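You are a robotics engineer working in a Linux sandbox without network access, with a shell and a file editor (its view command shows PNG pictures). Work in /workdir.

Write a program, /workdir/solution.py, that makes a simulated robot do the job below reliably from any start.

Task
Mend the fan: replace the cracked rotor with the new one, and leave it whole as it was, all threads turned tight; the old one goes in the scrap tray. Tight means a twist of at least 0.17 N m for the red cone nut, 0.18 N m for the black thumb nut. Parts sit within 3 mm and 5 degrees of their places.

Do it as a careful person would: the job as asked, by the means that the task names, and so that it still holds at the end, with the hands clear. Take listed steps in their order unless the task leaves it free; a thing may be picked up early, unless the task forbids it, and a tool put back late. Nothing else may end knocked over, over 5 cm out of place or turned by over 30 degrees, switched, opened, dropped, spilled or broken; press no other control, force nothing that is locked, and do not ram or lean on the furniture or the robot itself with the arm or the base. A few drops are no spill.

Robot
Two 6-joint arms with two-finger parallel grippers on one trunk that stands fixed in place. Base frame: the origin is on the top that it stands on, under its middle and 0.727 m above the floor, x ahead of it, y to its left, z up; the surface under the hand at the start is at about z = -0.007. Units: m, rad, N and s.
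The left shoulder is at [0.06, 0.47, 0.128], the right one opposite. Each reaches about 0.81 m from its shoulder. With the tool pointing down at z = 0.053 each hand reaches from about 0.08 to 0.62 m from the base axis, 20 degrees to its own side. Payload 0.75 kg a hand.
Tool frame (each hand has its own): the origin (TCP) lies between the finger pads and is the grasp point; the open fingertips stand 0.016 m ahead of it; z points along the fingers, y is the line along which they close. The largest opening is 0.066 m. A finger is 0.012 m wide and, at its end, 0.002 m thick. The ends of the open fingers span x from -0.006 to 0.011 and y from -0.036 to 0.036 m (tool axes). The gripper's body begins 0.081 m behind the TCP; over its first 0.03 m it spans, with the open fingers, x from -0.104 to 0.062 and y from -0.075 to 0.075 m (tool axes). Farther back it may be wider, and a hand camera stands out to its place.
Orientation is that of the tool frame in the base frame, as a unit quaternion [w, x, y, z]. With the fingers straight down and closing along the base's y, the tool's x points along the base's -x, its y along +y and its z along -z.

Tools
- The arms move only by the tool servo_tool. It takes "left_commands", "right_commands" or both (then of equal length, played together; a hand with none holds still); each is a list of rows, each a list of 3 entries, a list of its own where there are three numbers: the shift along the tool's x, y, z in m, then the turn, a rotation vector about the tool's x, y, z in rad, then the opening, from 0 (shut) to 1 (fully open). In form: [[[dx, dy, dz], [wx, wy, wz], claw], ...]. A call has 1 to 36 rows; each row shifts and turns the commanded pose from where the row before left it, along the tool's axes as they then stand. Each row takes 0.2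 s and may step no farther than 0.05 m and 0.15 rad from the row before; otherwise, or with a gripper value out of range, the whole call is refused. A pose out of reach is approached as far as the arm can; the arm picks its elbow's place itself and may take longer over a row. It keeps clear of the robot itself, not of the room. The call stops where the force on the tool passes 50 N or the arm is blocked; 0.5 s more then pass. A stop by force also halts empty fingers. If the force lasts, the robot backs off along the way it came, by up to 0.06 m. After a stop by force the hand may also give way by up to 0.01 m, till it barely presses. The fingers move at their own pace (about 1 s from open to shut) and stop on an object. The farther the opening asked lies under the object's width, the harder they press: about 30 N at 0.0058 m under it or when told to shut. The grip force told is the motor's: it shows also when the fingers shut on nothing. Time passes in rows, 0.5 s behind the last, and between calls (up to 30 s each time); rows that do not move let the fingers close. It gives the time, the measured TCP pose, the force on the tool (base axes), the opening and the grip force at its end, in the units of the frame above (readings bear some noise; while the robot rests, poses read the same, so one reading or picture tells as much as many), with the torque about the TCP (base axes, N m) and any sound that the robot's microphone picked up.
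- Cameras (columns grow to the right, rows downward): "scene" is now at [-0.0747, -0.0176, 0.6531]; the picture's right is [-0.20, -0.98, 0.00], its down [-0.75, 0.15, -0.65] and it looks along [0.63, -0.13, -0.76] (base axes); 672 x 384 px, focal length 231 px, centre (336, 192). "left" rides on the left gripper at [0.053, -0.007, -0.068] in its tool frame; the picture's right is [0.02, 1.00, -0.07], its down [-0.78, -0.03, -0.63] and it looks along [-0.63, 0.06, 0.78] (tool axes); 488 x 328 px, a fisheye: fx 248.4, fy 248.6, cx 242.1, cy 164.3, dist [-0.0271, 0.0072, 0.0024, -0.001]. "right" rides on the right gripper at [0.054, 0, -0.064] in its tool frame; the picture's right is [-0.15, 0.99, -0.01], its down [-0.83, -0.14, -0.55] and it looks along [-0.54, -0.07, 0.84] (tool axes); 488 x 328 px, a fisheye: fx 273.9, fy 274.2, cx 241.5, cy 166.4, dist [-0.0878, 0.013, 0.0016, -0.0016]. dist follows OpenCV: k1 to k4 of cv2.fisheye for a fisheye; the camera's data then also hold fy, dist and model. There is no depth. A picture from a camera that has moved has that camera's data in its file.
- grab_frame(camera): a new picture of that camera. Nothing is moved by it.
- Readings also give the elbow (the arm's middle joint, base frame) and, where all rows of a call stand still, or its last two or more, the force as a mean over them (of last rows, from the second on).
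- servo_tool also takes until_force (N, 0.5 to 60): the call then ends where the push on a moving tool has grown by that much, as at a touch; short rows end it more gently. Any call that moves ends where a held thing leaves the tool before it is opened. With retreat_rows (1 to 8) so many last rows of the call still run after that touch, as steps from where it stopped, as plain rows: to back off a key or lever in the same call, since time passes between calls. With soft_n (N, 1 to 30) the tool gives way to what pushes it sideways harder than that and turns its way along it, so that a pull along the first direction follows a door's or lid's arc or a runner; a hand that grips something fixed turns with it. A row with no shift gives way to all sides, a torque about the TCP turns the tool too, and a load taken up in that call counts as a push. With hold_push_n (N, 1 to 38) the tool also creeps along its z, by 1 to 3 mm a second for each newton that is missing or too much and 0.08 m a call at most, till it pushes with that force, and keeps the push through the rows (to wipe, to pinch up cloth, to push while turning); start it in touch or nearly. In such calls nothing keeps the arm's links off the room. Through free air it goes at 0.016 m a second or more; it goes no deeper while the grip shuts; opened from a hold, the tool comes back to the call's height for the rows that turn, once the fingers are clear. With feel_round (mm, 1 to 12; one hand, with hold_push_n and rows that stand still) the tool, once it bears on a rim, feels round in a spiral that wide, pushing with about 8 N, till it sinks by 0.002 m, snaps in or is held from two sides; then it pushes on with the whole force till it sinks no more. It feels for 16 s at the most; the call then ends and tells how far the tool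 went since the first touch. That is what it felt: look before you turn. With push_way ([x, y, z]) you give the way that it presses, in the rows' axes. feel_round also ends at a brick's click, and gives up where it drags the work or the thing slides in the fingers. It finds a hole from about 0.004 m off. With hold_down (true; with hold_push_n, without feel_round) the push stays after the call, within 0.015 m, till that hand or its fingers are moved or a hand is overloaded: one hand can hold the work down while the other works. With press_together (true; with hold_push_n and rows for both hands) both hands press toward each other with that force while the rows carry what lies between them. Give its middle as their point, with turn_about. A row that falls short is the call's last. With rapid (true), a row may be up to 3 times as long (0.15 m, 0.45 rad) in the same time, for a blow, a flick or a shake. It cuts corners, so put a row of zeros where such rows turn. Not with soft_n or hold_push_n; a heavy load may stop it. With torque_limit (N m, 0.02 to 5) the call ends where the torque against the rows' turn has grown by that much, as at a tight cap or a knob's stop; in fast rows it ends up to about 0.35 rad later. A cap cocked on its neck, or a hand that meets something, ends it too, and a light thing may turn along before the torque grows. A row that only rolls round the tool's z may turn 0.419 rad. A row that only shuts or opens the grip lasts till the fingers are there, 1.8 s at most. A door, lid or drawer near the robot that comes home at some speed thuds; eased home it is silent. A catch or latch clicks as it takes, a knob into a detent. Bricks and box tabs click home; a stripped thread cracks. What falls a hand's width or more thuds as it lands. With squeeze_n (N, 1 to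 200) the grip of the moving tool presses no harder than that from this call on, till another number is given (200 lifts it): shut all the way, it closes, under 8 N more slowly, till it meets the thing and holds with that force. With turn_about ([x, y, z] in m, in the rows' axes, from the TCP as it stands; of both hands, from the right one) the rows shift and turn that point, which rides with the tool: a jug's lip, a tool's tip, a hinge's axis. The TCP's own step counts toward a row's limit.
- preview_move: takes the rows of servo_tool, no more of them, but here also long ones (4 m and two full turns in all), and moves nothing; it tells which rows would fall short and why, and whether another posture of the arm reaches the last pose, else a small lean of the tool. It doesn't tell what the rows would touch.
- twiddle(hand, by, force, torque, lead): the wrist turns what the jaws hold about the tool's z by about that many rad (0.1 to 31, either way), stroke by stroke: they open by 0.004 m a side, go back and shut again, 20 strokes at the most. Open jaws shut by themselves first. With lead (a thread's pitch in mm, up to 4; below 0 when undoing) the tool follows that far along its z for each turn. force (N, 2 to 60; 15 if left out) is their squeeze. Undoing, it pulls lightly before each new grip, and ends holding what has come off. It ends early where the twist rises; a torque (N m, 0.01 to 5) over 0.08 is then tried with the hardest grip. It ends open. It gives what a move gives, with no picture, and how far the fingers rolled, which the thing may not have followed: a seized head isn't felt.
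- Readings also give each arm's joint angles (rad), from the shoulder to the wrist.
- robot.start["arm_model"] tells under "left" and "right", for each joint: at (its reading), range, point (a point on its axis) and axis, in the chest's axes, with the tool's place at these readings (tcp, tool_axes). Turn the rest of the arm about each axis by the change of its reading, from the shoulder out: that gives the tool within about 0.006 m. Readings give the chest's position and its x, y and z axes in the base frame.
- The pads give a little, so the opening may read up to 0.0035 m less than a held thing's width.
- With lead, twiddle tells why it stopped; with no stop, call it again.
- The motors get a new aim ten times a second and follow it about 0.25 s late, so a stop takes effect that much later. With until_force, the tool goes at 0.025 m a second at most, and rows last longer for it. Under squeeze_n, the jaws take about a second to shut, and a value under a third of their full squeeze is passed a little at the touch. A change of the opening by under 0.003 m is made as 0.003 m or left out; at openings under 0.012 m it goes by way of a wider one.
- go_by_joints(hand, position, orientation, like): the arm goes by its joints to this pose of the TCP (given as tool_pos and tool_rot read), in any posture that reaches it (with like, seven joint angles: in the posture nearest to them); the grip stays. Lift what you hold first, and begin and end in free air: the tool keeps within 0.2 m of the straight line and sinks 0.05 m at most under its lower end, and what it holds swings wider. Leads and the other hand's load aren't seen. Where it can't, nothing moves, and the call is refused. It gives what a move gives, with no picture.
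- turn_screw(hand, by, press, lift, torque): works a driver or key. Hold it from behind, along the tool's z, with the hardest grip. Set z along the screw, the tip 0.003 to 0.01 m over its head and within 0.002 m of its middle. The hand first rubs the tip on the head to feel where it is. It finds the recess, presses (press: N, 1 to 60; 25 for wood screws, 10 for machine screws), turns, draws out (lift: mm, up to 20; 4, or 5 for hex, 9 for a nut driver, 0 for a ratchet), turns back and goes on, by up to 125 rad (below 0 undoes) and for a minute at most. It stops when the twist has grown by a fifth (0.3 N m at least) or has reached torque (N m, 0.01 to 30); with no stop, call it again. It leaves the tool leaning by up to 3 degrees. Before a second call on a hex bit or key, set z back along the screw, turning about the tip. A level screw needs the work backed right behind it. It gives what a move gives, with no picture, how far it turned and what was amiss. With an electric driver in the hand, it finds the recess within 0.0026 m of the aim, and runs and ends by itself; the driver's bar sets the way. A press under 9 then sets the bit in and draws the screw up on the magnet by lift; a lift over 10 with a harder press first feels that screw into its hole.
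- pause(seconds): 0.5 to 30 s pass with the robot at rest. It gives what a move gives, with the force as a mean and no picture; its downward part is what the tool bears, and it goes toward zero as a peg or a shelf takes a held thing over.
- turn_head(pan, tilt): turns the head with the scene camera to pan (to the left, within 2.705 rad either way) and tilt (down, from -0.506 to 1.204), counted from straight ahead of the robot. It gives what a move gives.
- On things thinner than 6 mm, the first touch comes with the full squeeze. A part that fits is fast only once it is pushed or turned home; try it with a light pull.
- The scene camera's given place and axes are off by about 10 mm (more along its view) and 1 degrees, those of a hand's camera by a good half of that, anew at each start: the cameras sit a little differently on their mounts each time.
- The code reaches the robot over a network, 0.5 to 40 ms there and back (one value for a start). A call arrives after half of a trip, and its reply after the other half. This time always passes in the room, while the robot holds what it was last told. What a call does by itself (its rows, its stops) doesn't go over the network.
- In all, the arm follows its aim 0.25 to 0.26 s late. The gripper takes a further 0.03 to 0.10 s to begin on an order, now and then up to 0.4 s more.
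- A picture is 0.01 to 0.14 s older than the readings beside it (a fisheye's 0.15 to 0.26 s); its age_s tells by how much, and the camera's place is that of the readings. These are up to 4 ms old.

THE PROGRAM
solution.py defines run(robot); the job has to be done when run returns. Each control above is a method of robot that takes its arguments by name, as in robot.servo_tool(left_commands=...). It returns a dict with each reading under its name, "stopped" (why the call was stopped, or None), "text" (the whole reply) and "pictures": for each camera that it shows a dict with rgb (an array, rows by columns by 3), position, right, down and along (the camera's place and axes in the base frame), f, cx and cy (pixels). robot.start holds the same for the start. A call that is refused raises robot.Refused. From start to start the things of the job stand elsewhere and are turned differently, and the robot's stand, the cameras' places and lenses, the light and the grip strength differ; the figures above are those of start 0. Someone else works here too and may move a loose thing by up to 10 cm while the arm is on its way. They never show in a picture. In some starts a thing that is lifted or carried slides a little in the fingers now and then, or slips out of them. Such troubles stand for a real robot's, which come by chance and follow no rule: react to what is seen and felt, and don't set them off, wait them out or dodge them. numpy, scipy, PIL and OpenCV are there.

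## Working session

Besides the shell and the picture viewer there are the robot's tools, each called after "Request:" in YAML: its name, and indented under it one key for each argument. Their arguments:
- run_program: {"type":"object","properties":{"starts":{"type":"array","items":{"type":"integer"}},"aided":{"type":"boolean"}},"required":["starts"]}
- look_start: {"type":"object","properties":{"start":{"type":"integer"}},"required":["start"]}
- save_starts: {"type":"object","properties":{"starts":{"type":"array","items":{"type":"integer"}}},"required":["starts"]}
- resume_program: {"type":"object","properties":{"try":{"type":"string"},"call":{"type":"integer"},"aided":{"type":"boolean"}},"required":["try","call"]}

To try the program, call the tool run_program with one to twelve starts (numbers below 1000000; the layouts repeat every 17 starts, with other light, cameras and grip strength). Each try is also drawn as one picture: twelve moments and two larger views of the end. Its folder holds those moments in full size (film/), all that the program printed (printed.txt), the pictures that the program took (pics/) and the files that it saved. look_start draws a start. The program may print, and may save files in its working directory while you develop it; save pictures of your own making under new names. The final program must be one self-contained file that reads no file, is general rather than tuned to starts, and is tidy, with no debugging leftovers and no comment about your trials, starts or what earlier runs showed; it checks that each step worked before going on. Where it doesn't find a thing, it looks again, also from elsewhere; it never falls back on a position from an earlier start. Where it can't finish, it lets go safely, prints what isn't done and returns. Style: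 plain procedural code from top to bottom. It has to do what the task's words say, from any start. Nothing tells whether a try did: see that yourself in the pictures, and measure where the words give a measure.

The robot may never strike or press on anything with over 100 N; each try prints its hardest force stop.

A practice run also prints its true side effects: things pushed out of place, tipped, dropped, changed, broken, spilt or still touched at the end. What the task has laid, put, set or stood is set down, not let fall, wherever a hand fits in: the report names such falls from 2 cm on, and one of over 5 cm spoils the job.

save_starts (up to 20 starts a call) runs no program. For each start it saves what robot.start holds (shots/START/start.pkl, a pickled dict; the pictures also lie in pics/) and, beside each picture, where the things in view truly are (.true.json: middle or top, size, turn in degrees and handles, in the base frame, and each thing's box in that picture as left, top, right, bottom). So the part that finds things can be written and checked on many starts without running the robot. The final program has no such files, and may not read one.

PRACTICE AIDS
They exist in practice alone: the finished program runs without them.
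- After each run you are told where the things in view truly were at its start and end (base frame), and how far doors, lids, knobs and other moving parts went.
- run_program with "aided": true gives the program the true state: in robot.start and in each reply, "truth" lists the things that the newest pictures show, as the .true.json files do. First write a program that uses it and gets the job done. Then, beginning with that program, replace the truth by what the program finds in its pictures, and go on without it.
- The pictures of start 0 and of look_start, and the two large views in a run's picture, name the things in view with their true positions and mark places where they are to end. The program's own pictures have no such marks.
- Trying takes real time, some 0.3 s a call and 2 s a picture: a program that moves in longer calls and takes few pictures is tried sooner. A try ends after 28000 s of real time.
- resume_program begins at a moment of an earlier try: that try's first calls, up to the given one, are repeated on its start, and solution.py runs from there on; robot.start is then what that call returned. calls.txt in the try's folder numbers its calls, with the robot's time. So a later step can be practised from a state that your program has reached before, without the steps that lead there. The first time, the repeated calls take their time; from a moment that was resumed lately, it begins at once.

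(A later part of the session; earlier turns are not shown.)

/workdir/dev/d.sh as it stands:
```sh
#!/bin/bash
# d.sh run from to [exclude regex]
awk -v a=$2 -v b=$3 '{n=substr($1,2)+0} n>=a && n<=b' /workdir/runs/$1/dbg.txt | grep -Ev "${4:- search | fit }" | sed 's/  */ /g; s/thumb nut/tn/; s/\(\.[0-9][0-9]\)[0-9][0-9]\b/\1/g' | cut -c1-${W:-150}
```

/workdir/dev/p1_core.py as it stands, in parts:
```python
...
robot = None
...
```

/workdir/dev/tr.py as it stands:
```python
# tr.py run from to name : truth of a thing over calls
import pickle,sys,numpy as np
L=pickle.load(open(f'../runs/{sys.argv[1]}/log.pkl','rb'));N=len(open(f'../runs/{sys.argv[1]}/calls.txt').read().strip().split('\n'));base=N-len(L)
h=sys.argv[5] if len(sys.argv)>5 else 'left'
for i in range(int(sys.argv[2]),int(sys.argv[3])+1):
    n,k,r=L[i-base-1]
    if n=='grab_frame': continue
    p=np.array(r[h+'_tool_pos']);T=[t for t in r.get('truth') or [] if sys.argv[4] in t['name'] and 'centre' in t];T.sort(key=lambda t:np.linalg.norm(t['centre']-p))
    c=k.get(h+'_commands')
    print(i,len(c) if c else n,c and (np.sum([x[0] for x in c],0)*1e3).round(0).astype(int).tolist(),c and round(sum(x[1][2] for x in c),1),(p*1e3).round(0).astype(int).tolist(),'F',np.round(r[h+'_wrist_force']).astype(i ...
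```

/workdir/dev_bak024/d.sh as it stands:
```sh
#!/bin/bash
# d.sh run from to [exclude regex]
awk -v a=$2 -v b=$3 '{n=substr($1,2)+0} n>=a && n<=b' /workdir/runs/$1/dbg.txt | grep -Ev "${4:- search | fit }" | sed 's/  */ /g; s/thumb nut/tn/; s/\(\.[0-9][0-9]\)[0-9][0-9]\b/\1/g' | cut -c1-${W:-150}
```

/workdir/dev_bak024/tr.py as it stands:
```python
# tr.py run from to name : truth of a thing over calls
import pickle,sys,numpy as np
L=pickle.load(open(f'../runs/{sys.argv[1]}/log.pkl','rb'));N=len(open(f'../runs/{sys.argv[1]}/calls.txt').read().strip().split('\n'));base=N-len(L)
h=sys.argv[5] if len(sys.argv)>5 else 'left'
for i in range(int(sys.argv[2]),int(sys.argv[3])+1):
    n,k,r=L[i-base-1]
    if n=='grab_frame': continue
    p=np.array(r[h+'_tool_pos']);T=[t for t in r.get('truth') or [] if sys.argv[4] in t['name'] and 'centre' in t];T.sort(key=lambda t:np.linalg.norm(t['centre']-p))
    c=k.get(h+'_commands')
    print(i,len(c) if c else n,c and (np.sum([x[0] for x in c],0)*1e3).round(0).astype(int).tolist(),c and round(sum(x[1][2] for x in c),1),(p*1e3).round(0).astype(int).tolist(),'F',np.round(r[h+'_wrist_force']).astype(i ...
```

Request:
run_program:
  starts: [26,29,32,33,34,35,36,37,38,39,40,41]
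  aided: true

```text
start 26: the program ran to its end; ended at 1133 s after 639 calls; force stops 0; side effects: none; picture: runs/025_start26/film.png
truly, at the start (base frame, m): exhaust fan frame middle [0.352, 0.068, 0.043], turned -34.0 degrees; new rotor middle [0.172, -0.177, 0.014], turned -88.0 degrees; wire guard middle [0.352, 0.068, 0.087], turned -34.0 degrees; red cone nut middle [0.352, 0.068, 0.067], turned -34.0 degrees; black thumb nut middle [0.253, 0.048, 0.08], turned -34.0 degrees; black thumb nut middle [0.451, 0.088, 0.08], turned -34.0 degrees; cracked rotor middle [0.354, 0.067, 0.044], turned -34.0 degrees; scrap tray top [0.359, -0.265, 0.006], turned 80.0 degrees; fan repair board middle [0.313, 0.024, -0.002], turned -88.0 degrees; scrap tray middle [0.359, -0.265, 0.013], turned -100.0 degrees; exhaust fan leaflet middle [0.594, 0.144, 0.12], turned -85.0 degrees
truly, at the end (base frame, m): exhaust fan frame middle [0.351, 0.069, 0.043], turned -32.0 degrees; new rotor middle [0.35, 0.067, 0.044], turned -131.0 degrees; wire guard middle [0.351, 0.068, 0.087], turned -32.0 degrees; red cone nut middle [0.351, 0.069, 0.067], turned -46.0 degrees; black thumb nut middle [0.252, 0.046, 0.08], turned -45.0 degrees; black thumb nut middle [0.449, 0.092, 0.08], turned 0.0 degrees; cracked rotor middle [0.361, -0.266, 0.018], turned -82.0 degrees; scrap tray top [0.36, -0.265, 0.006], turned 80.0 degrees; scrap tray middle [0.36, -0.265, 0.013], turned -100.0 degrees; exhaust fan leaflet middle [0.594, 0.144, 0.12], turned -85.0 degrees; fan repair board middle [0.313, 0.024, -0.002], turned -88.0 degrees; small teal t-shirt middle [0.179, -0.725, 0.029], its own corners (two of the hem, then the upper outer ends) [[0.105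, -0.725, -0.005], [0.17, -0.718, -0.005], [0.238, -0.811, -0.005], [0.117, -0.644, -0.005]], the middle of its top edge [0.27, -0.74, -0.005], 21% lying open
The fan has its new rotor, its nuts are tight, and the old rotor is in the scrap tray.

start 29: the program ran to its end; ended at 1184 s after 681 calls; force stops 0; side effects: none; picture: runs/025_start29/film.png
truly, at the start (base frame, m): exhaust fan frame middle [0.297, 0.098, 0.046], turned -72.0 degrees; new rotor middle [0.243, -0.144, 0.014], turned 166.0 degrees; wire guard middle [0.297, 0.098, 0.094], turned -72.0 degrees; red cone nut middle [0.297, 0.098, 0.072], turned -72.0 degrees; black thumb nut middle [0.197, 0.149, 0.086], turned -72.0 degrees; black thumb nut middle [0.396, 0.048, 0.086], turned -72.0 degrees; cracked rotor middle [0.298, 0.096, 0.047], turned -72.0 degrees; scrap tray top [0.429, -0.327, 0.005], turned -84.0 degrees; fan repair board middle [0.338, -0.015, -0.003], turned -84.0 degrees; scrap tray middle [0.429, -0.327, 0.013], turned 96.0 degrees; exhaust fan leaflet middle [0.628, -0.045, 0.124], turned -87.0 degrees
truly, at the end (base frame, m): exhaust fan frame middle [0.291, 0.094, 0.046], turned -71.0 degrees; new rotor middle [0.289, 0.097, 0.047], turned 116.0 degrees; wire guard middle [0.292, 0.093, 0.094], turned -71.0 degrees; red cone nut middle [0.291, 0.094, 0.072], turned 152.0 degrees; black thumb nut middle [0.191, 0.143, 0.086], turned 87.0 degrees; black thumb nut middle [0.391, 0.045, 0.086], turned -177.0 degrees; cracked rotor middle [0.433, -0.328, 0.018], turned -66.0 degrees; scrap tray top [0.43, -0.326, 0.005], turned -84.0 degrees; scrap tray middle [0.43, -0.326, 0.013], turned 96.0 degrees; fan repair board middle [0.34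, -0.015, -0.003], turned -84.0 degrees
231 taking off the guard : the left arm was stopped: stopped in row 9 (left hand): the held thing left the tool; the commanded pose is no
The fan has its new rotor, its nuts are tight, and the old rotor is in the scrap tray.

start 32: the program ran to its end; ended at 1134 s after 632 calls; force stops 0; side effects: none; picture: runs/025_start32/film.png
truly, at the start (base frame, m): exhaust fan frame middle [0.301, 0.127, 0.051], turned -143.0 degrees; new rotor middle [0.235, -0.123, 0.018], turned -22.0 degrees; wire guard middle [0.301, 0.127, 0.101], turned -143.0 degrees; red cone nut middle [0.301, 0.127, 0.078], turned -143.0 degrees; black thumb nut middle [0.317, 0.24, 0.092], turned -143.0 degrees; black thumb nut middle [0.285, 0.014, 0.092], turned -143.0 degrees; cracked rotor middle [0.299, 0.125, 0.052], turned -143.0 degrees; scrap tray top [0.383, -0.259, 0.009], turned 90.0 degrees; fan repair board middle [0.328, 0.014, 0.001], turned -90.0 degrees; scrap tray middle [0.383, -0.259, 0.017], turned -90.0 degrees; exhaust fan leaflet middle [0.6, 0.038, 0.128], turned -89.0 degrees
truly, at the end (base frame, m): exhaust fan frame middle [0.301, 0.123, 0.051], turned -145.0 degrees; new rotor middle [0.299, 0.122, 0.052], turned -176.0 degrees; wire guard middle [0.301, 0.124, 0.101], turned -144.0 degrees; red cone nut middle [0.301, 0.123, 0.078], turned -93.0 degrees; black thumb nut middle [0.32, 0.235, 0.092], turned -54.0 degrees; black thumb nut middle [0.282, 0.01, 0.092], turned -126.0 degrees; cracked rotor middle [0.384, -0.256, 0.022], turned 145.0 degrees; scrap tray top [0.384, -0.258, 0.009], turned 90.0 degrees; scrap tray middle [0.384, -0.258, 0.017], turned -90.0 degrees; fan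 repair board middle [0.329, 0.014, 0.001], turned -90.0 degrees; small teal t-shirt middle [0.169, -0.748, 0.031], its own corners (two of the hem, then the upper outer ends) [[0.094, -0.747, -0.002], [0.159, -0.741, -0.002], [0.226, -0.835, -0.003], [0.109, -0.665, -0.003]], the middle of its top edge [0.26, -0.765, -0.002], 21% lying open
The fan has its new rotor, its nuts are tight, and the old rotor is in the scrap tray.

start 33: the program ran to its end; ended at 1073 s after 613 calls; force stops 0; side effects: none; picture: runs/025_start33/film.png
truly, at the start (base frame, m): exhaust fan frame middle [0.283, 0.143, 0.044], turned -73.0 degrees; new rotor middle [0.257, -0.086, 0.015], turned 96.0 degrees; wire guard middle [0.283, 0.143, 0.089], turned -73.0 degrees; red cone nut middle [0.283, 0.143, 0.068], turned -73.0 degrees; black thumb nut middle [0.193, 0.191, 0.081], turned -73.0 degrees; black thumb nut middle [0.373, 0.094, 0.081], turned -73.0 degrees; cracked rotor middle [0.284, 0.14, 0.046], turned -73.0 degrees; scrap tray top [0.358, -0.317, 0.007], turned -94.0 degrees; fan repair board middle [0.304, -0.002, -0.001], turned -90.0 degrees; exhaust fan leaflet middle [0.581, 0.152, 0.12], turned -91.0 degrees; scrap tray middle [0.358, -0.317, 0.014], turned 86.0 degrees
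truly, at the end (base frame, m): exhaust fan frame middle [0.286, 0.141, 0.044], turned -72.0 degrees; new rotor middle [0.287, 0.143, 0.046], turned 44.0 degrees; wire guard middle [0.286, 0.14, 0.089], turned -72.0 degrees; red cone nut middle [0.286, 0.141, 0.068], turned 156.0 degrees; black thumb nut middle [0.195, 0.187, 0.081], turned 155.0 degrees; black thumb nut middle [0.377, 0.095, 0.081], turned -155.0 degrees; cracked rotor middle [0.36, -0.319, 0.019], turned -75.0 degrees; scrap tray top [0.359, -0.317, 0.007], turned -94.0 degrees; scrap tray middle [0.359, -0.317, 0.014], turned 86.0 degrees; exhaust fan leaflet middle [0.581, 0.152, 0.12], turned -91.0 degrees; fan repair board middle [0.305, -0.002, -0.001], turned -90.0 degrees; small teal t-shirt middle [0.122, -0.704, 0.029], its own corners (two of the hem, then the upper outer ends) [[0.048, -0.698, -0.004], [0.113, -0.696, -0.004], [0.173, -0.794, -0.004], [0.067, -0.617, -0.004]], the middle of its top edge [0.212, -0.727, -0.004], 21% lying open
The fan has its new rotor, its nuts are tight, and the old rotor is in the scrap tray.

start 34: the program ran to its end; ended at 1111 s after 639 calls; force stops 0; side effects: none; picture: runs/025_start34/film.png
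truly, at the start (base frame, m): exhaust fan frame middle [0.306, 0.158, 0.043], turned -99.0 degrees; new rotor middle [0.219, -0.091, 0.013], turned -8.0 degrees; wire guard middle [0.306, 0.158, 0.087], turned -99.0 degrees; red cone nut middle [0.306, 0.158, 0.066], turned -99.0 degrees; black thumb nut middle [0.246, 0.24, 0.079], turned -99.0 degrees; black thumb nut middle [0.366, 0.076, 0.079], turned -99.0 degrees; cracked rotor middle [0.306, 0.155, 0.044], turned -99.0 degrees; scrap tray top [0.377, -0.228, 0.006], turned 101.0 degrees; fan repair board middle [0.325, 0.07, -0.002], turned -89.0 degrees; scrap tray middle [0.377, -0.228, 0.012], turned -79.0 degrees; exhaust fan leaflet middle [0.596, 0.085, 0.119], turned -88.0 degrees
truly, at the end (base frame, m): exhaust fan frame middle [0.303, 0.155, 0.043], turned -98.0 degrees; new rotor middle [0.304, 0.153, 0.044], turned -58.0 degrees; wire guard middle [0.303, 0.155, 0.087], turned -98.0 degrees; red cone nut middle [0.303, 0.155, 0.066], turned -163.0 degrees; black thumb nut middle [0.242, 0.236, 0.079], turned -174.0 degrees; black thumb nut middle [0.364, 0.073, 0.079], turned -129.0 degrees; cracked rotor middle [0.38, -0.229, 0.017], turned -61.0 degrees; scrap tray top [0.378, -0.227, 0.006], turned 101.0 degrees; scrap tray middle [0.378, -0.227, 0.012], turned -79.0 degrees; fan repair board middle [0.326, 0.071, -0.002], turned -89.0 degrees; small teal t-shirt middle [0.169, -0.692, 0.028], its own corners (two of the hem, then the upper outer ends) [[0.095, -0.688, -0.005], [0.16, -0.684, -0.005], [0.223, -0.78, -0.006], [0.112, -0.607, -0.006]], the middle of its top edge [0.259, -0.711, -0.005], 21% lying open; exhaust fan leaflet middle [0.596, 0.085, 0.119], turned -88.0 degrees
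The fan has its new rotor, its nuts are tight, and the old rotor is in the scrap tray.

start 35: the program ran to its end; ended at 1127 s after 634 calls; force stops 0; side effects: none; picture: runs/025_start35/film.png
truly, at the start (base frame, m): exhaust fan frame middle [0.398, 0.093, 0.045], turned -125.0 degrees; new rotor middle [0.222, -0.134, 0.014], turned 89.0 degrees; wire guard middle [0.398, 0.093, 0.091], turned -125.0 degrees; red cone nut middle [0.398, 0.093, 0.069], turned -125.0 degrees; black thumb nut middle [0.38, 0.196, 0.083], turned -125.0 degrees; black thumb nut middle [0.416, -0.01, 0.083], turned -125.0 degrees; cracked rotor middle [0.396, 0.091, 0.046], turned -125.0 degrees; scrap tray top [0.381, -0.276, 0.006], turned 84.0 degrees; fan repair board middle [0.341, 0.044, -0.002], turned -93.0 degrees; scrap tray middle [0.381, -0.276, 0.013], turned -96.0 degrees; exhaust fan leaflet middle [0.633, 0.03, 0.121], turned -93.0 degrees
truly, at the end (base frame, m): exhaust fan frame middle [0.398, 0.09, 0.045], turned -128.0 degrees; new rotor middle [0.395, 0.091, 0.046], turned 163.0 degrees; wire guard middle [0.399, 0.09, 0.091], turned -128.0 degrees; red cone nut middle [0.398, 0.09, 0.069], turned -136.0 degrees; black thumb nut middle [0.385, 0.195, 0.083], turned -94.0 degrees; black thumb nut middle [0.411, -0.014, 0.083], turned -142.0 degrees; cracked rotor middle [0.382, -0.274, 0.018], turned 139.0 degrees; scrap tray top [0.382, -0.276, 0.006], turned 84.0 degrees; scrap tray middle [0.382, -0.276, 0.013], turned -96.0 degrees; fan repair board middle [0.342, 0.045, -0.002], turned -93.0 degrees; small teal t-shirt middle [0.138, -0.688, 0.028], its own corners (two of the hem, then the upper outer ends)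 [[0.064, -0.68, -0.005], [0.129, -0.68, -0.005], [0.187, -0.779, -0.005], [0.084, -0.601, -0.005]], the middle of its top edge [0.227, -0.712, -0.005], 21% lying open
The fan has its new rotor, its nuts are tight, and the old rotor is in the scrap tray.

start 36: the program ran to its end; ended at 1108 s after 635 calls; force stops 0; side effects: none; picture: runs/025_start36/film.png
truly, at the start (base frame, m): exhaust fan frame middle [0.306, 0.044, 0.051], turned -48.0 degrees; new rotor middle [0.187, -0.164, 0.02], turned -65.0 degrees; wire guard middle [0.306, 0.044, 0.099], turned -48.0 degrees; red cone nut middle [0.306, 0.044, 0.077], turned -48.0 degrees; black thumb nut middle [0.197, 0.049, 0.091], turned -48.0 degrees; black thumb nut middle [0.414, 0.038, 0.091], turned -48.0 degrees; cracked rotor middle [0.308, 0.042, 0.053], turned -48.0 degrees; scrap tray top [0.361, -0.328, 0.012], turned -92.0 degrees; scrap tray middle [0.361, -0.328, 0.019], turned 88.0 degrees; fan repair board middle [0.311, -0.002, 0.003], turned -92.0 degrees; exhaust fan leaflet middle [0.591, -0.017, 0.123], turned -93.0 degrees
truly, at the end (base frame, m): exhaust fan frame middle [0.304, 0.041, 0.051], turned -45.0 degrees; new rotor middle [0.305, 0.038, 0.053], turned -76.0 degrees; wire guard middle [0.304, 0.04, 0.099], turned -45.0 degrees; red cone nut middle [0.304, 0.041, 0.077], turned 179.0 degrees; black thumb nut middle [0.195, 0.042, 0.091], turned 134.0 degrees; black thumb nut middle [0.413, 0.041, 0.091], turned 167.0 degrees; cracked rotor middle [0.362, -0.332, 0.024], turned -73.0 degrees; scrap tray top [0.361, -0.328, 0.012], turned -92.0 degrees; scrap tray middle [0.361, -0.328, 0.019], turned 88.0 degrees; fan repair board middle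 [0.311, -0.002, 0.003], turned -92.0 degrees
The fan has its new rotor, its nuts are tight, and the old rotor is in the scrap tray.

start 37: the program ran to its end; ended at 1075 s after 615 calls; force stops 0; side effects: none; picture: runs/025_start37/film.png
truly, at the start (base frame, m): exhaust fan frame middle [0.348, 0.062, 0.043], turned -92.0 degrees; new rotor middle [0.183, -0.158, 0.01], turned -153.0 degrees; wire guard middle [0.348, 0.062, 0.092], turned -92.0 degrees; red cone nut middle [0.348, 0.062, 0.069], turned -92.0 degrees; black thumb nut middle [0.273, 0.143, 0.083], turned -92.0 degrees; black thumb nut middle [0.424, -0.018, 0.083], turned -92.0 degrees; cracked rotor middle [0.349, 0.06, 0.045], turned -92.0 degrees; scrap tray top [0.396, -0.248, 0.004], turned -97.0 degrees; scrap tray middle [0.396, -0.248, 0.011], turned 83.0 degrees; fan repair board middle [0.364, 0.051, -0.005], turned -96.0 degrees; exhaust fan leaflet middle [0.641, 0.032, 0.114], turned -98.0 degrees
truly, at the end (base frame, m): exhaust fan frame middle [0.349, 0.065, 0.043], turned -91.0 degrees; new rotor middle [0.346, 0.065, 0.045], turned 170.0 degrees; wire guard middle [0.349, 0.065, 0.092], turned -92.0 degrees; red cone nut middle [0.349, 0.065, 0.069], turned -131.0 degrees; black thumb nut middle [0.273, 0.144, 0.083], turned -141.0 degrees; black thumb nut middle [0.425, -0.015, 0.083], turned -138.0 degrees; cracked rotor middle [0.398, -0.25, 0.016], turned -79.0 degrees; scrap tray top [0.398, -0.248, 0.003], turned -97.0 degrees; scrap tray middle [0.398, -0.248, 0.011], turned 83.0 degrees; fan repair board middle [0.365, 0.051, -0.005], turned -95.0 degrees; small teal t-shirt middle [0.093, -0.713, 0.025], its own corners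 (two of the hem, then the upper outer ends) [[0.019, -0.701, -0.008], [0.084, -0.705, -0.008], [0.136, -0.808, -0.008], [0.045, -0.623, -0.008]], the middle of its top edge [0.18, -0.743, -0.008], 21% lying open
The fan has its new rotor, its nuts are tight, and the old rotor is in the scrap tray.

start 38: the program ran to its end; ended at 1143 s after 644 calls; force stops 0; side effects: none; picture: runs/025_start38/film.png
truly, at the start (base frame, m): exhaust fan frame middle [0.239, 0.103, 0.047], turned -41.0 degrees; new rotor middle [0.286, -0.117, 0.016], turned -29.0 degrees; wire guard middle [0.239, 0.103, 0.094], turned -41.0 degrees; red cone nut middle [0.239, 0.103, 0.072], turned -41.0 degrees; black thumb nut middle [0.132, 0.097, 0.086], turned -41.0 degrees; black thumb nut middle [0.346, 0.11, 0.086], turned -41.0 degrees; cracked rotor middle [0.241, 0.102, 0.048], turned -41.0 degrees; scrap tray top [0.366, -0.328, 0.008], turned -84.0 degrees; fan repair board middle [0.276, -0.03, 0.0], turned -84.0 degrees; exhaust fan leaflet middle [0.547, -0.014, 0.119], turned -90.0 degrees; scrap tray middle [0.366, -0.328, 0.015], turned 96.0 degrees
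truly, at the end (base frame, m): exhaust fan frame middle [0.241, 0.102, 0.047], turned -40.0 degrees; new rotor middle [0.243, 0.103, 0.048], turned 9.0 degrees; wire guard middle [0.24, 0.102, 0.094], turned -40.0 degrees; red cone nut middle [0.241, 0.102, 0.072], turned -15.0 degrees; black thumb nut middle [0.134, 0.092, 0.086], turned 9.0 degrees; black thumb nut middle [0.348, 0.112, 0.086], turned 33.0 degrees; cracked rotor middle [0.373, -0.328, 0.02], turned -66.0 degrees; scrap tray top [0.369, -0.325, 0.008], turned -84.0 degrees; scrap tray middle [0.369, -0.325, 0.015], turned 96.0 degrees; fan repair board middle [0.282, -0.026, 0.0], turned -84.0 degrees
The fan has its new rotor, its nuts are tight, and the old rotor is in the scrap tray.

start 39: the program ran to its end; ended at 426 s after 264 calls; force stops 0; side effects: none; picture: runs/025_start39/film.png
truly, at the start (base frame, m): exhaust fan frame middle [0.359, 0.03, 0.047], turned -71.0 degrees; new rotor middle [0.235, -0.236, 0.016], turned -9.0 degrees; wire guard middle [0.359, 0.03, 0.093], turned -71.0 degrees; red cone nut middle [0.359, 0.03, 0.071], turned -71.0 degrees; black thumb nut middle [0.266, 0.077, 0.085], turned -71.0 degrees; black thumb nut middle [0.453, -0.017, 0.085], turned -71.0 degrees; cracked rotor middle [0.361, 0.028, 0.048], turned -71.0 degrees; scrap tray top [0.406, -0.339, 0.009], turned 91.0 degrees; fan repair board middle [0.327, -0.045, 0.0], turned -87.0 degrees; scrap tray middle [0.406, -0.339, 0.016], turned -89.0 degrees; exhaust fan leaflet middle [0.607, 0.002, 0.125], turned -85.0 degrees
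truly, at the end (base frame, m): exhaust fan frame middle [0.301, 0.023, 0.047], turned -22.0 degrees; new rotor middle [0.235, -0.236, 0.016], turned -9.0 degrees; wire guard middle [0.301, 0.023, 0.093], turned -22.0 degrees; red cone nut middle [0.301, 0.023, 0.071], turned -22.0 degrees; black thumb nut middle [0.204, 0.197, 0.013], turned -52.0 degrees; black thumb nut middle [0.398, 0.064, 0.085], turned -121.0 degrees; cracked rotor middle [0.305, 0.022, 0.048], turned -23.0 degrees; scrap tray top [0.406, -0.339, 0.009], turned 91.0 degrees; scrap tray middle [0.406, -0.339, 0.016], turned -89.0 degrees; fan repair board middle [0.327, -0.045, 0.0], turned -87.0 degrees
150 taking off the far thumb nut : the left hand missed the far thumb nut
176 taking off the far thumb nut : the left hand missed the far thumb nut
201 taking off the far thumb nut : the left hand missed the far thumb nut
228 taking off the far thumb nut : the left hand missed the far thumb nut
253 taking off the far thumb nut : the left hand missed the far thumb nut
Stopped at taking off the far thumb nut: the left hand missed the far thumb nut.
Not done: taking off the far thumb nut; taking off the guard; taking off the cone nut; putting the old rotor in the scrap tray; fitting the new rotor; tightening the cone nut; fitting the guard; tightening the far thumb nut; tightening the near thumb nut; putting the fan back; clearing the hands.

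start 40: the program ran to its end; ended at 1130 s after 637 calls; force stops 0; side effects: none; picture: runs/025_start40/film.png
truly, at the start (base frame, m): exhaust fan frame middle [0.324, -0.013, 0.048], turned -81.0 degrees; new rotor middle [0.255, -0.237, 0.018], turned -85.0 degrees; wire guard middle [0.324, -0.013, 0.094], turned -81.0 degrees; red cone nut middle [0.324, -0.013, 0.073], turned -81.0 degrees; black thumb nut middle [0.24, 0.049, 0.086], turned -81.0 degrees; black thumb nut middle [0.409, -0.075, 0.086], turned -81.0 degrees; cracked rotor middle [0.325, -0.016, 0.05], turned -81.0 degrees; scrap tray top [0.394, -0.348, 0.01], turned -82.0 degrees; scrap tray middle [0.394, -0.348, 0.017], turned 98.0 degrees; fan repair board middle [0.305, -0.039, 0.002], turned -85.0 degrees; exhaust fan leaflet middle [0.597, -0.025, 0.127], turned -91.0 degrees
truly, at the end (base frame, m): exhaust fan frame middle [0.327, -0.011, 0.048], turned -80.0 degrees; new rotor middle [0.326, -0.014, 0.05], turned -110.0 degrees; wire guard middle [0.326, -0.012, 0.094], turned -80.0 degrees; red cone nut middle [0.327, -0.011, 0.073], turned -57.0 degrees; black thumb nut middle [0.241, 0.049, 0.086], turned -96.0 degrees; black thumb nut middle [0.412, -0.071, 0.086], turned -18.0 degrees; cracked rotor middle [0.399, -0.348, 0.022], turned -64.0 degrees; scrap tray top [0.395, -0.347, 0.01], turned -82.0 degrees; scrap tray middle [0.395, -0.347, 0.017], turned 98.0 degrees; fan repair board middle [0.307, -0.038, 0.002], turned -85.0 degrees
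The fan has its new rotor, its nuts are tight, and the old rotor is in the scrap tray.

start 41: the program ran to its end; ended at 768 s after 409 calls; force stops 0; side effects: none; picture: runs/025_start41/film.png
truly, at the start (base frame, m): exhaust fan frame middle [0.318, 0.085, 0.05], turned -93.0 degrees; new rotor middle [0.174, -0.156, 0.018], turned 12.0 degrees; wire guard middle [0.318, 0.085, 0.098], turned -93.0 degrees; red cone nut middle [0.318, 0.085, 0.076], turned -93.0 degrees; black thumb nut middle [0.246, 0.165, 0.089], turned -93.0 degrees; black thumb nut middle [0.39, 0.005, 0.089], turned -93.0 degrees; cracked rotor middle [0.318, 0.083, 0.052], turned -93.0 degrees; scrap tray top [0.369, -0.26, 0.011], turned 10.0 degrees; fan repair board middle [0.33, 0.05, 0.003], turned -91.0 degrees; scrap tray middle [0.369, -0.26, 0.018], turned -170.0 degrees; exhaust fan leaflet middle [0.6, 0.06, 0.131], turned -91.0 degrees
truly, at the end (base frame, m): exhaust fan frame middle [0.304, 0.025, 0.05], turned -24.0 degrees; new rotor middle [0.173, -0.155, 0.018], turned 13.0 degrees; wire guard middle [0.375, 0.281, 0.027], turned 14.0 degrees; red cone nut middle [0.361, 0.045, 0.052], turned 79.0 degrees; black thumb nut middle [0.22, 0.212, 0.015], turned -3.0 degrees; black thumb nut middle [0.23, 0.28, 0.015], turned 21.0 degrees; cracked rotor middle [0.307, 0.024, 0.052], turned -25.0 degrees; scrap tray top [0.37, -0.259, 0.011], turned 10.0 degrees; scrap tray middle [0.37, -0.259, 0.018], turned -170.0 degrees; fan repair board middle [0.33, 0.05, 0.003], turned -91.0 degrees; small teal t-shirt middle [0.139, -0.709, 0.034], its own corners (two of the hem, then the upper outer ends) [[0.064, -0.704, 0.0], [0.13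, -0.701, 0.0], [0.191, -0.798, 0.0], [0.082, -0.623, 0.0]], the middle of its top edge [0.229, -0.73, 0.0], 21% lying open
123 taking off the near thumb nut : the left arm was stopped: stopped in row 6 (left hand): the held thing left the tool; the commanded pose is no
274 taking off the cone nut : the cone nut is not on its thread
308 taking off the cone nut : the cone nut is not in sight
339 taking off the cone nut : the cone nut is not in sight
370 taking off the cone nut : the cone nut is not in sight
401 taking off the cone nut : the cone nut is not in sight
Stopped at taking off the cone nut: the cone nut is not in sight.
Not done: taking off the cone nut; putting the old rotor in the scrap tray; fitting the new rotor; tightening the cone nut; fitting the guard; tightening the far thumb nut; tightening the near thumb nut; putting the fan back; clearing the hands.
```

```bash
cd /workdir/dev; W=170 ./d.sh 025_start39 120 178; python3 tr.py 025_start39 136 152 thumb
```

```text
[123 222s] settle 4 [-0.2 0. 0.3] [ 0.7 -7.8 0.3]
[124 224s] grip near tn 0.2 F[-1.0, 2.8, 0.6] T0.01
[125 225s] pull [ 0.2 -1.6 21.7] F[2.0, -3.0, 0.1] T0.01
[130 232s] hold near tn 0 0.96 [ 1.2 0.1 19.4] was [ 2.8 0. 19.3] [-0.32 -0.30] ([0.205, 0.195, 0.043], -53.0, 0)
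[132 235s] settle 0 [-0.1 0.1 0.1] [-1.2 -3.5 1.5]
[133 236s] down [0.3 0.2 0.2] F[-1.8, 4.7, 4.5] T-0.00
[137 240s] loose near tn 137 [197.4 200.4 5. ] 0.8 [-0.20 0.12] ([0.204, 0.196, 0.013], -52.0, 0)
[137 240s] CHECK taking off the far tn
[142 248s] track 142 False [0.64 0.92 0. 0.95] 0.85 36.0 0.83 [-0.8 -0. -0. 3.4 0.4] [-0.1 0. -0.1] ([0.306, 0.02, 0.047], -26.0, 0)
[146 253s] settle 2 [ 0.3 0.3 -1.2] [-4.1 -2.9 1.9]
[148 256s] nut far tn 0.004 0.68 [ 1.8 -0.4 0.1] [ 1.2 -2.2 1.7] ([0.406, 0.053, 0.085], -26.0, 0)
[149 257s] settle 1 [-0.5 0.1 -0.6] [-11.2 -7.7 -0. ]
[150 259s] grip far tn -23.4 F[1.4, -2.5, 0.9] T-0.07
[150 259s] TROUBLE taking off the far tn the left hand missed the far thumb nut
[157 268s] CHECK taking off the far tn
[159 271s] track 159 False [0.81 0.95 1. 1. ] 0.93 67.0 0.81 [-0.5 0.7 0. 17. -0.2] [-0.3 0. 0.4] ([0.306, 0.02, 0.047], -25.0, 0)
[164 280s] hold fan [-0.3 -0.6 3. ] F[0.7, -0.4, -2.0] T-0.05 [ 0.778 0.195 2.264 2.162 0.518 -0.993]
[165 282s] held fan [3.2 2.7 1.1] F[-1.8, -0.5, 6.6] T0.07 
[169 287s] track 169 False [0.55 1. 0. 0.95] 0.86 39.0 0.82 [-0.4 0.2 0. -1.1 0.1] [-0.1 -0. -0. ] ([0.306, 0.02, 0.047], -25.0, 0)
[172 291s] settle 1 [-0.5 0.7 -0.7] [-2.6 -1.6 -4.2]
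[174 294s] nut far tn 0.004 0.68 [ 1.3 -0.5 0.2] [ 0.8 -2.3 1.5] ([0.404, 0.055, 0.085], -124.0, 0)
[175 295s] settle 1 [ 0.6 -0.8 0.1] [-4.3 -2.1 2.1]
[176 298s] grip far tn -23.4 F[3.0, -2.5, 1.3] T-0.05
[176 298s] TROUBLE taking off the far tn the left hand missed the far thumb nut
136 7 [-2, 1, -36] -0.0 [202, 184, 60] F [2, -3, -1] 0.01 w 0.0414 ([0.204, 0.196, 0.013], -52.0, 0) 
138 1 [0, 0, 0] 0.0 [202, 184, 60] F [1, -3, 0] 0.06 w 0.0414 ([0.204, 0.196, 0.013], -52.0, 0) 
139 8 [-8, 2, -88] -0.0 [203, 185, 148] F [1, -1, 0] -0.04 w 0.0414 ([0.204, 0.196, 0.013], -52.0, 0) 
140 12 [-232, 79, 11] -0.2 [405, 45, 150] F [-6, 8, -2] -0.01 w 0.0414 ([0.406, 0.053, 0.085], -26.0, 0) 
141 6 [1, -1, 12] 0.0 [405, 44, 130] F [-2, 2, -2] -0.02 w 0.0414 ([0.406, 0.053, 0.085], -26.0, 0) 
143 5 [2, -1, 27] 0.0 [405, 43, 105] F [5, -6, 1] -0.02 w 0.0414 ([0.406, 0.053, 0.085], -26.0, 0) 
144 4 [1, 0, 8] 0.0 [404, 44, 100] F [-2, 1, -1] -0.03 w 0.0414 ([0.406, 0.053, 0.085], -26.0, 0) 
145 3 [0, 0, 1] 0.0 [406, 42, 98] F [5, -6, 2] -0.05 w 0.0414 ([0.406, 0.053, 0.085], -26.0, 0) 
146 3 [0, 0, 0] 0.0 [405, 43, 97] F [0, -1, 0] -0.05 w 0.0414 ([0.406, 0.053, 0.085], -26.0, 0) 
147 10 [0, 0, 0] 2.9 [406, 43, 98] F [4, -4, 2] 0.07 w 0.0414 ([0.406, 0.053, 0.085], -26.0, 0) 
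149 3 [-1, -1, -1] -0.0 [404, 45, 97] F [-2, 2, -2] 0.01 w 0.0414 ([0.406, 0.053, 0.085], -26.0, 0) 
150 15 [0, 0, -1] -5.6 [418, 58, 100] F [1, -2, 1] 0.07 w 0.0 ([0.404, 0.055, 0.085], -124.0, 0) stopped in row 6 (left hand): the held thing left 
151 servo_tool None None [418, 58, 100] F [2, -2, 0] 0.09 w 0.0 ([0.404, 0.055, 0.085], -124.0, 0) 
152 go_by_joints None None [418, 58, 100] F [1, -3, 1] 0.09 w 0.0 ([0.404, 0.055, 0.085], -124.0, 0) 
```

```bash
cd /workdir/dev; W=170 ./d.sh 025_start41 228 275; python3 tr.py 025_start41 258 275 cone
```

```text
[230 405s] track 230 False [0.86 0.83 1. 0.7 ] 0.83 65.0 0.575 [ 0.3 0.1 0. 0.2 -0. ] [ 0. 0. -0.] ([0.31, 0.026, 0.05], -28.0, 0)
[236 413s] settle 4 [ 0.6 -0.4 -1. ] [ 1.2 -2.7 -2.3]
[238 416s] nut cone nut 0.004 0.68 [-0.6 0.2 -0.4] [ 2.4 -2.8 1.3] ([0.31, 0.026, 0.076], -28.0, 0)
[239 417s] settle 1 [ 0. 0.4 -0.4] [-18.9 -16.7 2. ]
[240 421s] grip cone nut 0.1 F[-1.4, 4.6, -3.1] T0.11
[242 425s] nut cone nut 0.004 0.68 [-0.2 0.1 0.5] [-2.4 -2. 0.7] ([0.311, 0.026, 0.077], -68.0, 0)
[243 426s] settle 1 [-0.3 -1.4 -0.7] [-15.5 -4.5 -4.9]
[244 430s] grip cone nut -0.2 F[-0.1, 1.4, 0.4] T0.08
[246 434s] nut cone nut 0.004 0.68 None None ([0.304, 0.025, 0.077], -135.0, 0)
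[246 434s] nut cone nut 0.012 0.68 [-6.7 -0.6 1.5] [7.7 0.5 1.4] ([0.304, 0.025, 0.077], -135.0, 0)
[249 437s] settle 3 [-0.5 0.6 0.2] [-2.9 8. -3.8]
[250 441s] grip cone nut 0.1 F[0.5, 1.6, 2.5] T0.10
[252 445s] nut cone nut 0.004 0.68 [-6.9 -0.1 2.2] [ 0.6 -0.7 2. ] ([0.304, 0.025, 0.078], -176.0, 0)
[252 445s] settle 0 [ 0.6 -0.7 0.5] [ 0.7 7.7 -0. ]
[253 449s] grip cone nut 0.3 F[0.6, 0.9, -3.3] T0.07
[255 453s] nut cone nut 0.004 0.68 [-7. 0.1 3.1] [1. 0. 3.3] ([0.304, 0.026, 0.079], 145.0, 0)
[255 453s] settle 0 [1. 0. 1.8] [-7.4 7.9 -0. ]
[256 457s] grip cone nut 0.3 F[-0.7, 1.8, -2.2] T0.09
[258 461s] nut cone nut 0.004 0.68 [-7.1 0.3 4. ] [ 0.7 -0.5 3.4] ([0.304, 0.026, 0.08], 104.0, 0)
[258 461s] settle 0 [ 0.7 -0.5 1.9] [-2.9 5.8 -0. ]
[259 465s] grip cone nut 0.3 F[1.4, -1.5, 1.6] T0.11
[261 469s] nut cone nut 0.004 0.68 [-7.2 -0.1 4.8] [0.7 0.5 3.2] ([0.304, 0.026, 0.081], 65.0, 0)
[261 469s] settle 0 [0.7 0.5 1.7] [-7.3 5.7 -0. ]
[262 473s] grip cone nut -0.2 F[1.8, -1.0, 0.6] T0.04
[264 477s] nut cone nut 0.004 0.68 [-6.8 -0.2 5.5] [-0.2 0.2 3.4] ([0.304, 0.026, 0.081], 25.0, 0)
[264 477s] settle 0 [-0.2 0.2 1.9] [-8.2 7.4 -0. ]
[265 481s] grip cone nut 0.1 F[1.8, -4.0, 2.5] T0.07
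[267 485s] nut cone nut 0.004 0.68 [-6.8 -0.1 5.4] [0.2 0.7 4.1] ([0.304, 0.025, 0.081], -15.0, 0)
[271 490s] settle 4 [-0.3 1.5 -1.2] [-6.7 0.4 1. ]
[272 494s] grip cone nut 0.1 F[-1.0, 0.9, -1.0] T0.01
[274 496s] nut cone nut 0.004 0.68 None None ([0.31, 0.033, 0.085], 145.0, 12)
[274 496s] nut cone nut 0.012 0.68 None None ([0.31, 0.033, 0.085], 145.0, 12)
[274 496s] nut cone nut 0.004 0.35 None None ([0.31, 0.033, 0.085], 145.0, 12)
[274 496s] TROUBLE taking off the cone nut the cone nut is not on its thread
259 15 [0, 0, -1] -5.6 [301, 24, 94] F [1, -2, 2] -0.11 w 0.0294 ([0.304, 0.026, 0.081], 64.0, 0) 
260 16 [0, 0, 0] 5.6 [301, 25, 94] F [0, -1, -1] 0.06 w 0.0475 ([0.304, 0.026, 0.081], 65.0, 0) 
262 15 [0, 0, -1] -5.6 [301, 24, 94] F [2, -1, 1] -0.04 w 0.0289 ([0.304, 0.026, 0.082], 25.0, 1) 
263 16 [0, 0, 0] 5.6 [301, 24, 95] F [1, -2, -1] 0.02 w 0.047 ([0.304, 0.026, 0.081], 25.0, 0) 
265 15 [0, 0, 0] -5.6 [301, 25, 95] F [2, -4, 2] -0.07 w 0.0292 ([0.304, 0.025, 0.081], -16.0, 0) 
266 16 [0, 0, 0] 5.6 [301, 25, 95] F [-1, 1, -1] 0.1 w 0.0473 ([0.304, 0.025, 0.081], -15.0, 0) 
268 3 [-1, 0, 1] -0.0 [300, 24, 96] F [0, -1, 0] -0.02 w 0.0473 ([0.304, 0.025, 0.081], -15.0, 0) 
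269 3 [0, -1, 1] -0.0 [300, 23, 95] F [2, -4, 1] 0.03 w 0.0473 ([0.304, 0.025, 0.081], -15.0, 0) 
270 3 [-1, -1, 1] -0.0 [300, 26, 91] F [1, 0, -1] -0.05 w 0.0473 ([0.304, 0.025, 0.081], -15.0, 0) 
271 3 [1, 0, 1] -0.0 [301, 26, 92] F [-2, 2, -1] 0.01 w 0.0473 ([0.304, 0.025, 0.081], -15.0, 0) 
272 15 [0, 0, 0] -5.6 [301, 26, 92] F [-1, 1, -1] -0.01 w 0.0292 ([0.304, 0.025, 0.082], -54.0, 0) 
273 9 [0, 0, 0] 2.8 [301, 25, 92] F [2, -3, 0] 0.07 w 0.047 ([0.31, 0.033, 0.085], 145.0, 12) 
275 servo_tool None None [301, 25, 92] F [1, -2, -2] 0.08 w 0.047 ([0.31, 0.033, 0.085], 145.0, 12) 
```

```bash
cd /workdir/dev; cat > t_a.py <<'EOF'
import pickle,sys,numpy as np
L=pickle.load(open('../runs/025_start39/log.pkl','rb'))
for i in (146,147,149,150,173,175,176,200,201,227,228,252,253):
    n,k,r=L[i-1]
    print(i,r['time_s'],r['left_tool_pos'],r['left_joint angles'],r['right_tool_pos'],r['right_wrist_force'],(r['stopped'] or '')[:20])
print(L[149][2]['text'])
print(L[149][1])
EOF
python3 t_a.py; python3 tr.py 025_start39 170 255 thumb | grep -B2 stopped
```

```text
146 253.0 [0.4047, 0.0432, 0.0973] [0.902, 0.714, 0.0, 0.92, -0.03, 1.471, 0.086] [0.3311, -0.0866, 0.0764] [-1.5, -1.5, 8.0] 
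147 255.5 [0.4055, 0.0426, 0.0983] [0.902, 0.714, 0.0, 0.916, -0.031, 1.468, -2.789] [0.3311, -0.0866, 0.0764] [-2.7, -1.8, 7.6] 
149 256.7 [0.4038, 0.0449, 0.0974] [0.902, 0.714, 0.0, 0.92, -0.031, 1.478, -2.789] [0.3311, -0.0866, 0.0764] [-2.4, -0.8, 7.3] 
150 259.4 [0.4177, 0.0576, 0.0997] [0.874, 0.71, 0.0, 0.918, -0.049, 1.485, -1.012] [0.3314, -0.0864, 0.0764] [-0.6, -0.4, 7.6] stopped in row 6 (le
173 293.9 [0.4036, 0.0448, 0.0979] [0.902, 0.698, 0.0, 0.946, -0.03, 1.452, -2.794] [0.3313, -0.0862, 0.0764] [-2.0, -1.4, 7.0] 
175 295.1 [0.4034, 0.0464, 0.0979] [0.902, 0.698, 0.0, 0.946, -0.031, 1.459, -2.796] [0.3313, -0.0862, 0.0764] [-1.6, -1.4, 7.5] 
176 297.6 [0.4165, 0.0593, 0.1001] [0.874, 0.696, 0.0, 0.942, -0.049, 1.471, -0.97] [0.3314, -0.086, 0.0764] [-2.0, -1.8, 6.7] stopped in row 6 (le
200 332.1 [0.4021, 0.0479, 0.0991] [0.901, 0.691, 0.0, 0.955, -0.03, 1.459, -2.793] [0.3311, -0.0848, 0.0764] [-1.4, -1.9, 7.9] 
201 334.3 [0.4152, 0.0601, 0.0998] [0.874, 0.689, 0.0, 0.955, -0.049, 1.466, -1.075] [0.3312, -0.0846, 0.0763] [-1.5, -3.1, 7.2] stopped in row 6 (le
227 371.6 [0.3991, 0.0512, 0.0964] [0.901, 0.672, 0.0, 0.998, -0.03, 1.436, -2.801] [0.332, -0.0848, 0.0766] [-2.0, -1.8, 6.4] 
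228 374.1 [0.4124, 0.0666, 0.0977] [0.873, 0.67, 0.0, 0.997, -0.052, 1.456, -1.019] [0.332, -0.0844, 0.0763] [-2.7, -2.3, 8.5] stopped in row 6 (le
173 10 [0, 0, 0] 2.9 [404, 45, 98] F [0, 0, 0] 0.08 w 0.041 ([0.404, 0.055, 0.085], -124.0, 0) 
175 3 [-1, -1, 0] -0.0 [403, 46, 98] F [-1, 0, -2] 0.03 w 0.041 ([0.404, 0.055, 0.085], -124.0, 0) 
176 15 [0, 0, -1] -5.6 [416, 59, 100] F [3, -2, 1] 0.05 w 0.0 ([0.403, 0.057, 0.085], -123.0, 0) stopped in row 6 (left hand): the held thing left 
--
198 10 [0, 0, 0] 2.9 [403, 46, 99] F [5, -5, 0] 0.04 w 0.041 ([0.403, 0.057, 0.085], -123.0, 0) 
200 3 [-1, -1, 0] -0.0 [402, 48, 99] F [-4, 6, -3] 0.04 w 0.041 ([0.403, 0.058, 0.085], -123.0, 0) 
201 15 [0, 0, -1] -5.6 [415, 60, 100] F [2, -2, 0] 0.03 w 0.0 ([0.401, 0.06, 0.085], -122.0, 0) stopped in row 6 (left hand): the held thing left 
--
225 10 [0, 0, 0] 2.9 [400, 50, 98] F [3, -4, 1] 0.08 w 0.041 ([0.401, 0.06, 0.085], -122.0, 0) 
227 3 [-1, -1, 0] -0.0 [399, 51, 96] F [1, -1, -2] 0.02 w 0.041 ([0.401, 0.06, 0.085], -122.0, 0) 
228 15 [0, 0, -1] -5.6 [412, 67, 98] F [-2, 4, -1] 0.08 w 0.0 ([0.398, 0.063, 0.085], -121.0, 0) stopped in row 6 (left hand): the held thing left 
--
250 3 [-1, 1, 0] 0.0 [398, 54, 99] F [1, -2, 1] 0.05 w 0.041 ([0.398, 0.063, 0.085], -121.0, 0) 
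251 10 [0, 0, 0] 2.9 [398, 54, 100] F [-1, 3, -1] 0.09 w 0.041 ([0.399, 0.063, 0.085], -121.0, 0) 
253 15 [0, 0, -1] -5.6 [411, 64, 101] F [-2, 2, 0] 0.07 w 0.0 ([0.398, 0.064, 0.085], -121.0, 0) stopped in row 6 (left hand): the held thing left Traceback (most recent call last):
  File "/workdir/dev/t_a.py", line 5, in <module>
    print(i,r['time_s'],r['left_tool_pos'],r['left_joint angles'],r['right_tool_pos'],r['right_wrist_force'],(r['stopped'] or '')[:20])
            ~^^^^^^^^^^
KeyError: 'time_s'
```

View /workdir/runs/025_start39/film.png

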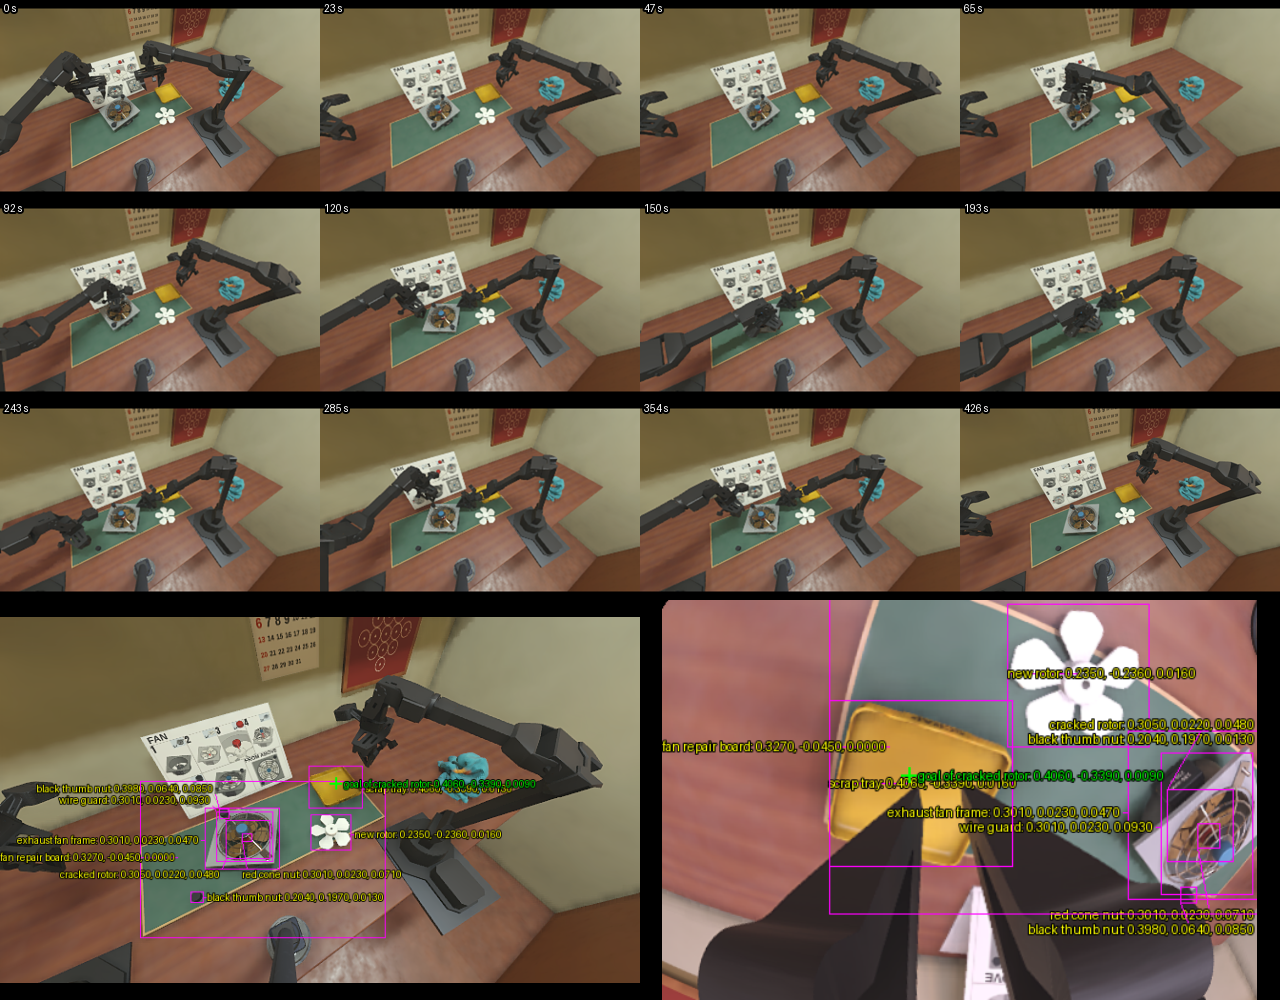

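```bash
cd /workdir; cat > solution.py <<'EOF'
import numpy as np
def run(robot):
    def show(tag, r):
        p=np.array(r['left_tool_pos']);T=[t for t in r.get('truth') or [] if 'thumb' in t['name'] and 'centre' in t];T.sort(key=lambda t:np.linalg.norm(t['centre']-p))
        print(tag, r['left_tool_pos'], r['left_joint angles'], r['left_wrist_force'], r['left_ft_torque'][2], r['left_gripper_width'], T and (T[0]['centre'],T[0]['yaw']), (r['stopped'] or '')[:60])
    show('start', robot.start)
    print(robot.preview_move(left_commands=[[[0,0,0],[0,0,-0.4],0.0]]*14)['text'])
    show('shut', robot.servo_tool(left_commands=[[[0,0,0],[0,0,0],0.0]]))
    for i in range(14):
        r=robot.servo_tool(left_commands=[[[0,0,0],[0,0,-0.2],0.0]]); show(i, r)
        if r['stopped']: break
EOF
```

```text
(no output)
```

Request:
resume_program:
  try: "025_start39"
  call: 175
  aided: true

```text
start 39: the program ran to its end; ended at 301 s after 8 calls; force stops 0; side effects: vent frame is still touched; picture: runs/026_start39/film.png
truly, at the start (base frame, m): exhaust fan frame middle [0.359, 0.03, 0.047], turned -71.0 degrees; new rotor middle [0.235, -0.236, 0.016], turned -9.0 degrees; wire guard middle [0.359, 0.03, 0.093], turned -71.0 degrees; red cone nut middle [0.359, 0.03, 0.071], turned -71.0 degrees; black thumb nut middle [0.266, 0.077, 0.085], turned -71.0 degrees; black thumb nut middle [0.453, -0.017, 0.085], turned -71.0 degrees; cracked rotor middle [0.361, 0.028, 0.048], turned -71.0 degrees; scrap tray top [0.406, -0.339, 0.009], turned 91.0 degrees; fan repair board middle [0.327, -0.045, 0.0], turned -87.0 degrees; scrap tray middle [0.406, -0.339, 0.016], turned -89.0 degrees; exhaust fan leaflet middle [0.607, 0.002,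 0.125], turned -85.0 degrees
truly, at the end (base frame, m): exhaust fan frame middle [0.303, 0.021, 0.047], turned -24.0 degrees; new rotor middle [0.235, -0.236, 0.016], turned -9.0 degrees; wire guard middle [0.303, 0.021, 0.093], turned -24.0 degrees; red cone nut middle [0.303, 0.021, 0.071], turned -24.0 degrees; black thumb nut middle [0.204, 0.196, 0.013], turned -52.0 degrees; black thumb nut middle [0.401, 0.059, 0.085], turned -123.0 degrees; cracked rotor middle [0.307, 0.02, 0.048], turned -26.0 degrees; scrap tray top [0.406, -0.339, 0.009], turned 91.0 degrees; fan repair board middle [0.327, -0.045, 0.0], turned -87.0 degrees; exhaust fan leaflet middle [0.607, 0.002, 0.125], turned -85.0 degrees; scrap tray middle [0.406, -0.339, 0.015], turned -89.0 degrees
start [0.4034, 0.0464, 0.0979] [0.902, 0.698, 0.0, 0.946, -0.031, 1.459, -2.796] [-0.1, 0.1, -1.1] -0.01 0.041 ([0.404, 0.055, 0.085], -124.0) 
every row is in reach
shut [0.4038, 0.0463, 0.0979] [0.901, 0.698, 0.0, 0.946, -0.031, 1.459, -2.796] [0.4, -0.2, 0.5] 0.02 0.0236 ([0.404, 0.055, 0.085], -124.0) 
0 [0.4054, 0.0457, 0.098] [0.901, 0.698, 0.0, 0.946, -0.037, 1.45, -2.616] [4.5, -3.6, -0.2] -0.4 0.0232 ([0.404, 0.055, 0.085], -124.0) 
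1 [0.4062, 0.048, 0.098] [0.897, 0.698, 0.0, 0.946, -0.038, 1.457, -2.409] [-1.1, 4.5, -0.3] -0.23 0.022 ([0.402, 0.058, 0.085], -123.0) 
2 [0.4083, 0.0499, 0.0981] [0.892, 0.698, 0.0, 0.946, -0.037, 1.459, -2.206] [-0.5, 3.6, 0.1] -0.08 0.0205 ([0.402, 0.058, 0.085], -123.0) 
3 [0.4095, 0.0526, 0.0982] [0.888, 0.698, 0.0, 0.944, -0.042, 1.466, -2.012] [-1.9, 7.1, -0.1] -0.38 0.0179 ([0.401, 0.059, 0.085], -122.0) 
4 [0.4119, 0.0559, 0.0988] [0.885, 0.698, 0.0, 0.944, -0.049, 1.47, -1.808] [5.0, 0.8, 3.6] -0.18 0.0137 ([0.401, 0.059, 0.085], -122.0) 
5 [0.4151, 0.0577, 0.0994] [0.878, 0.696, 0.0, 0.946, -0.051, 1.466, -1.6] [2.4, -2.5, 0.5] -0.01 0.0 ([0.401, 0.059, 0.085], -123.0) stopped in row 1 (left hand): the held thing left the tool;
```

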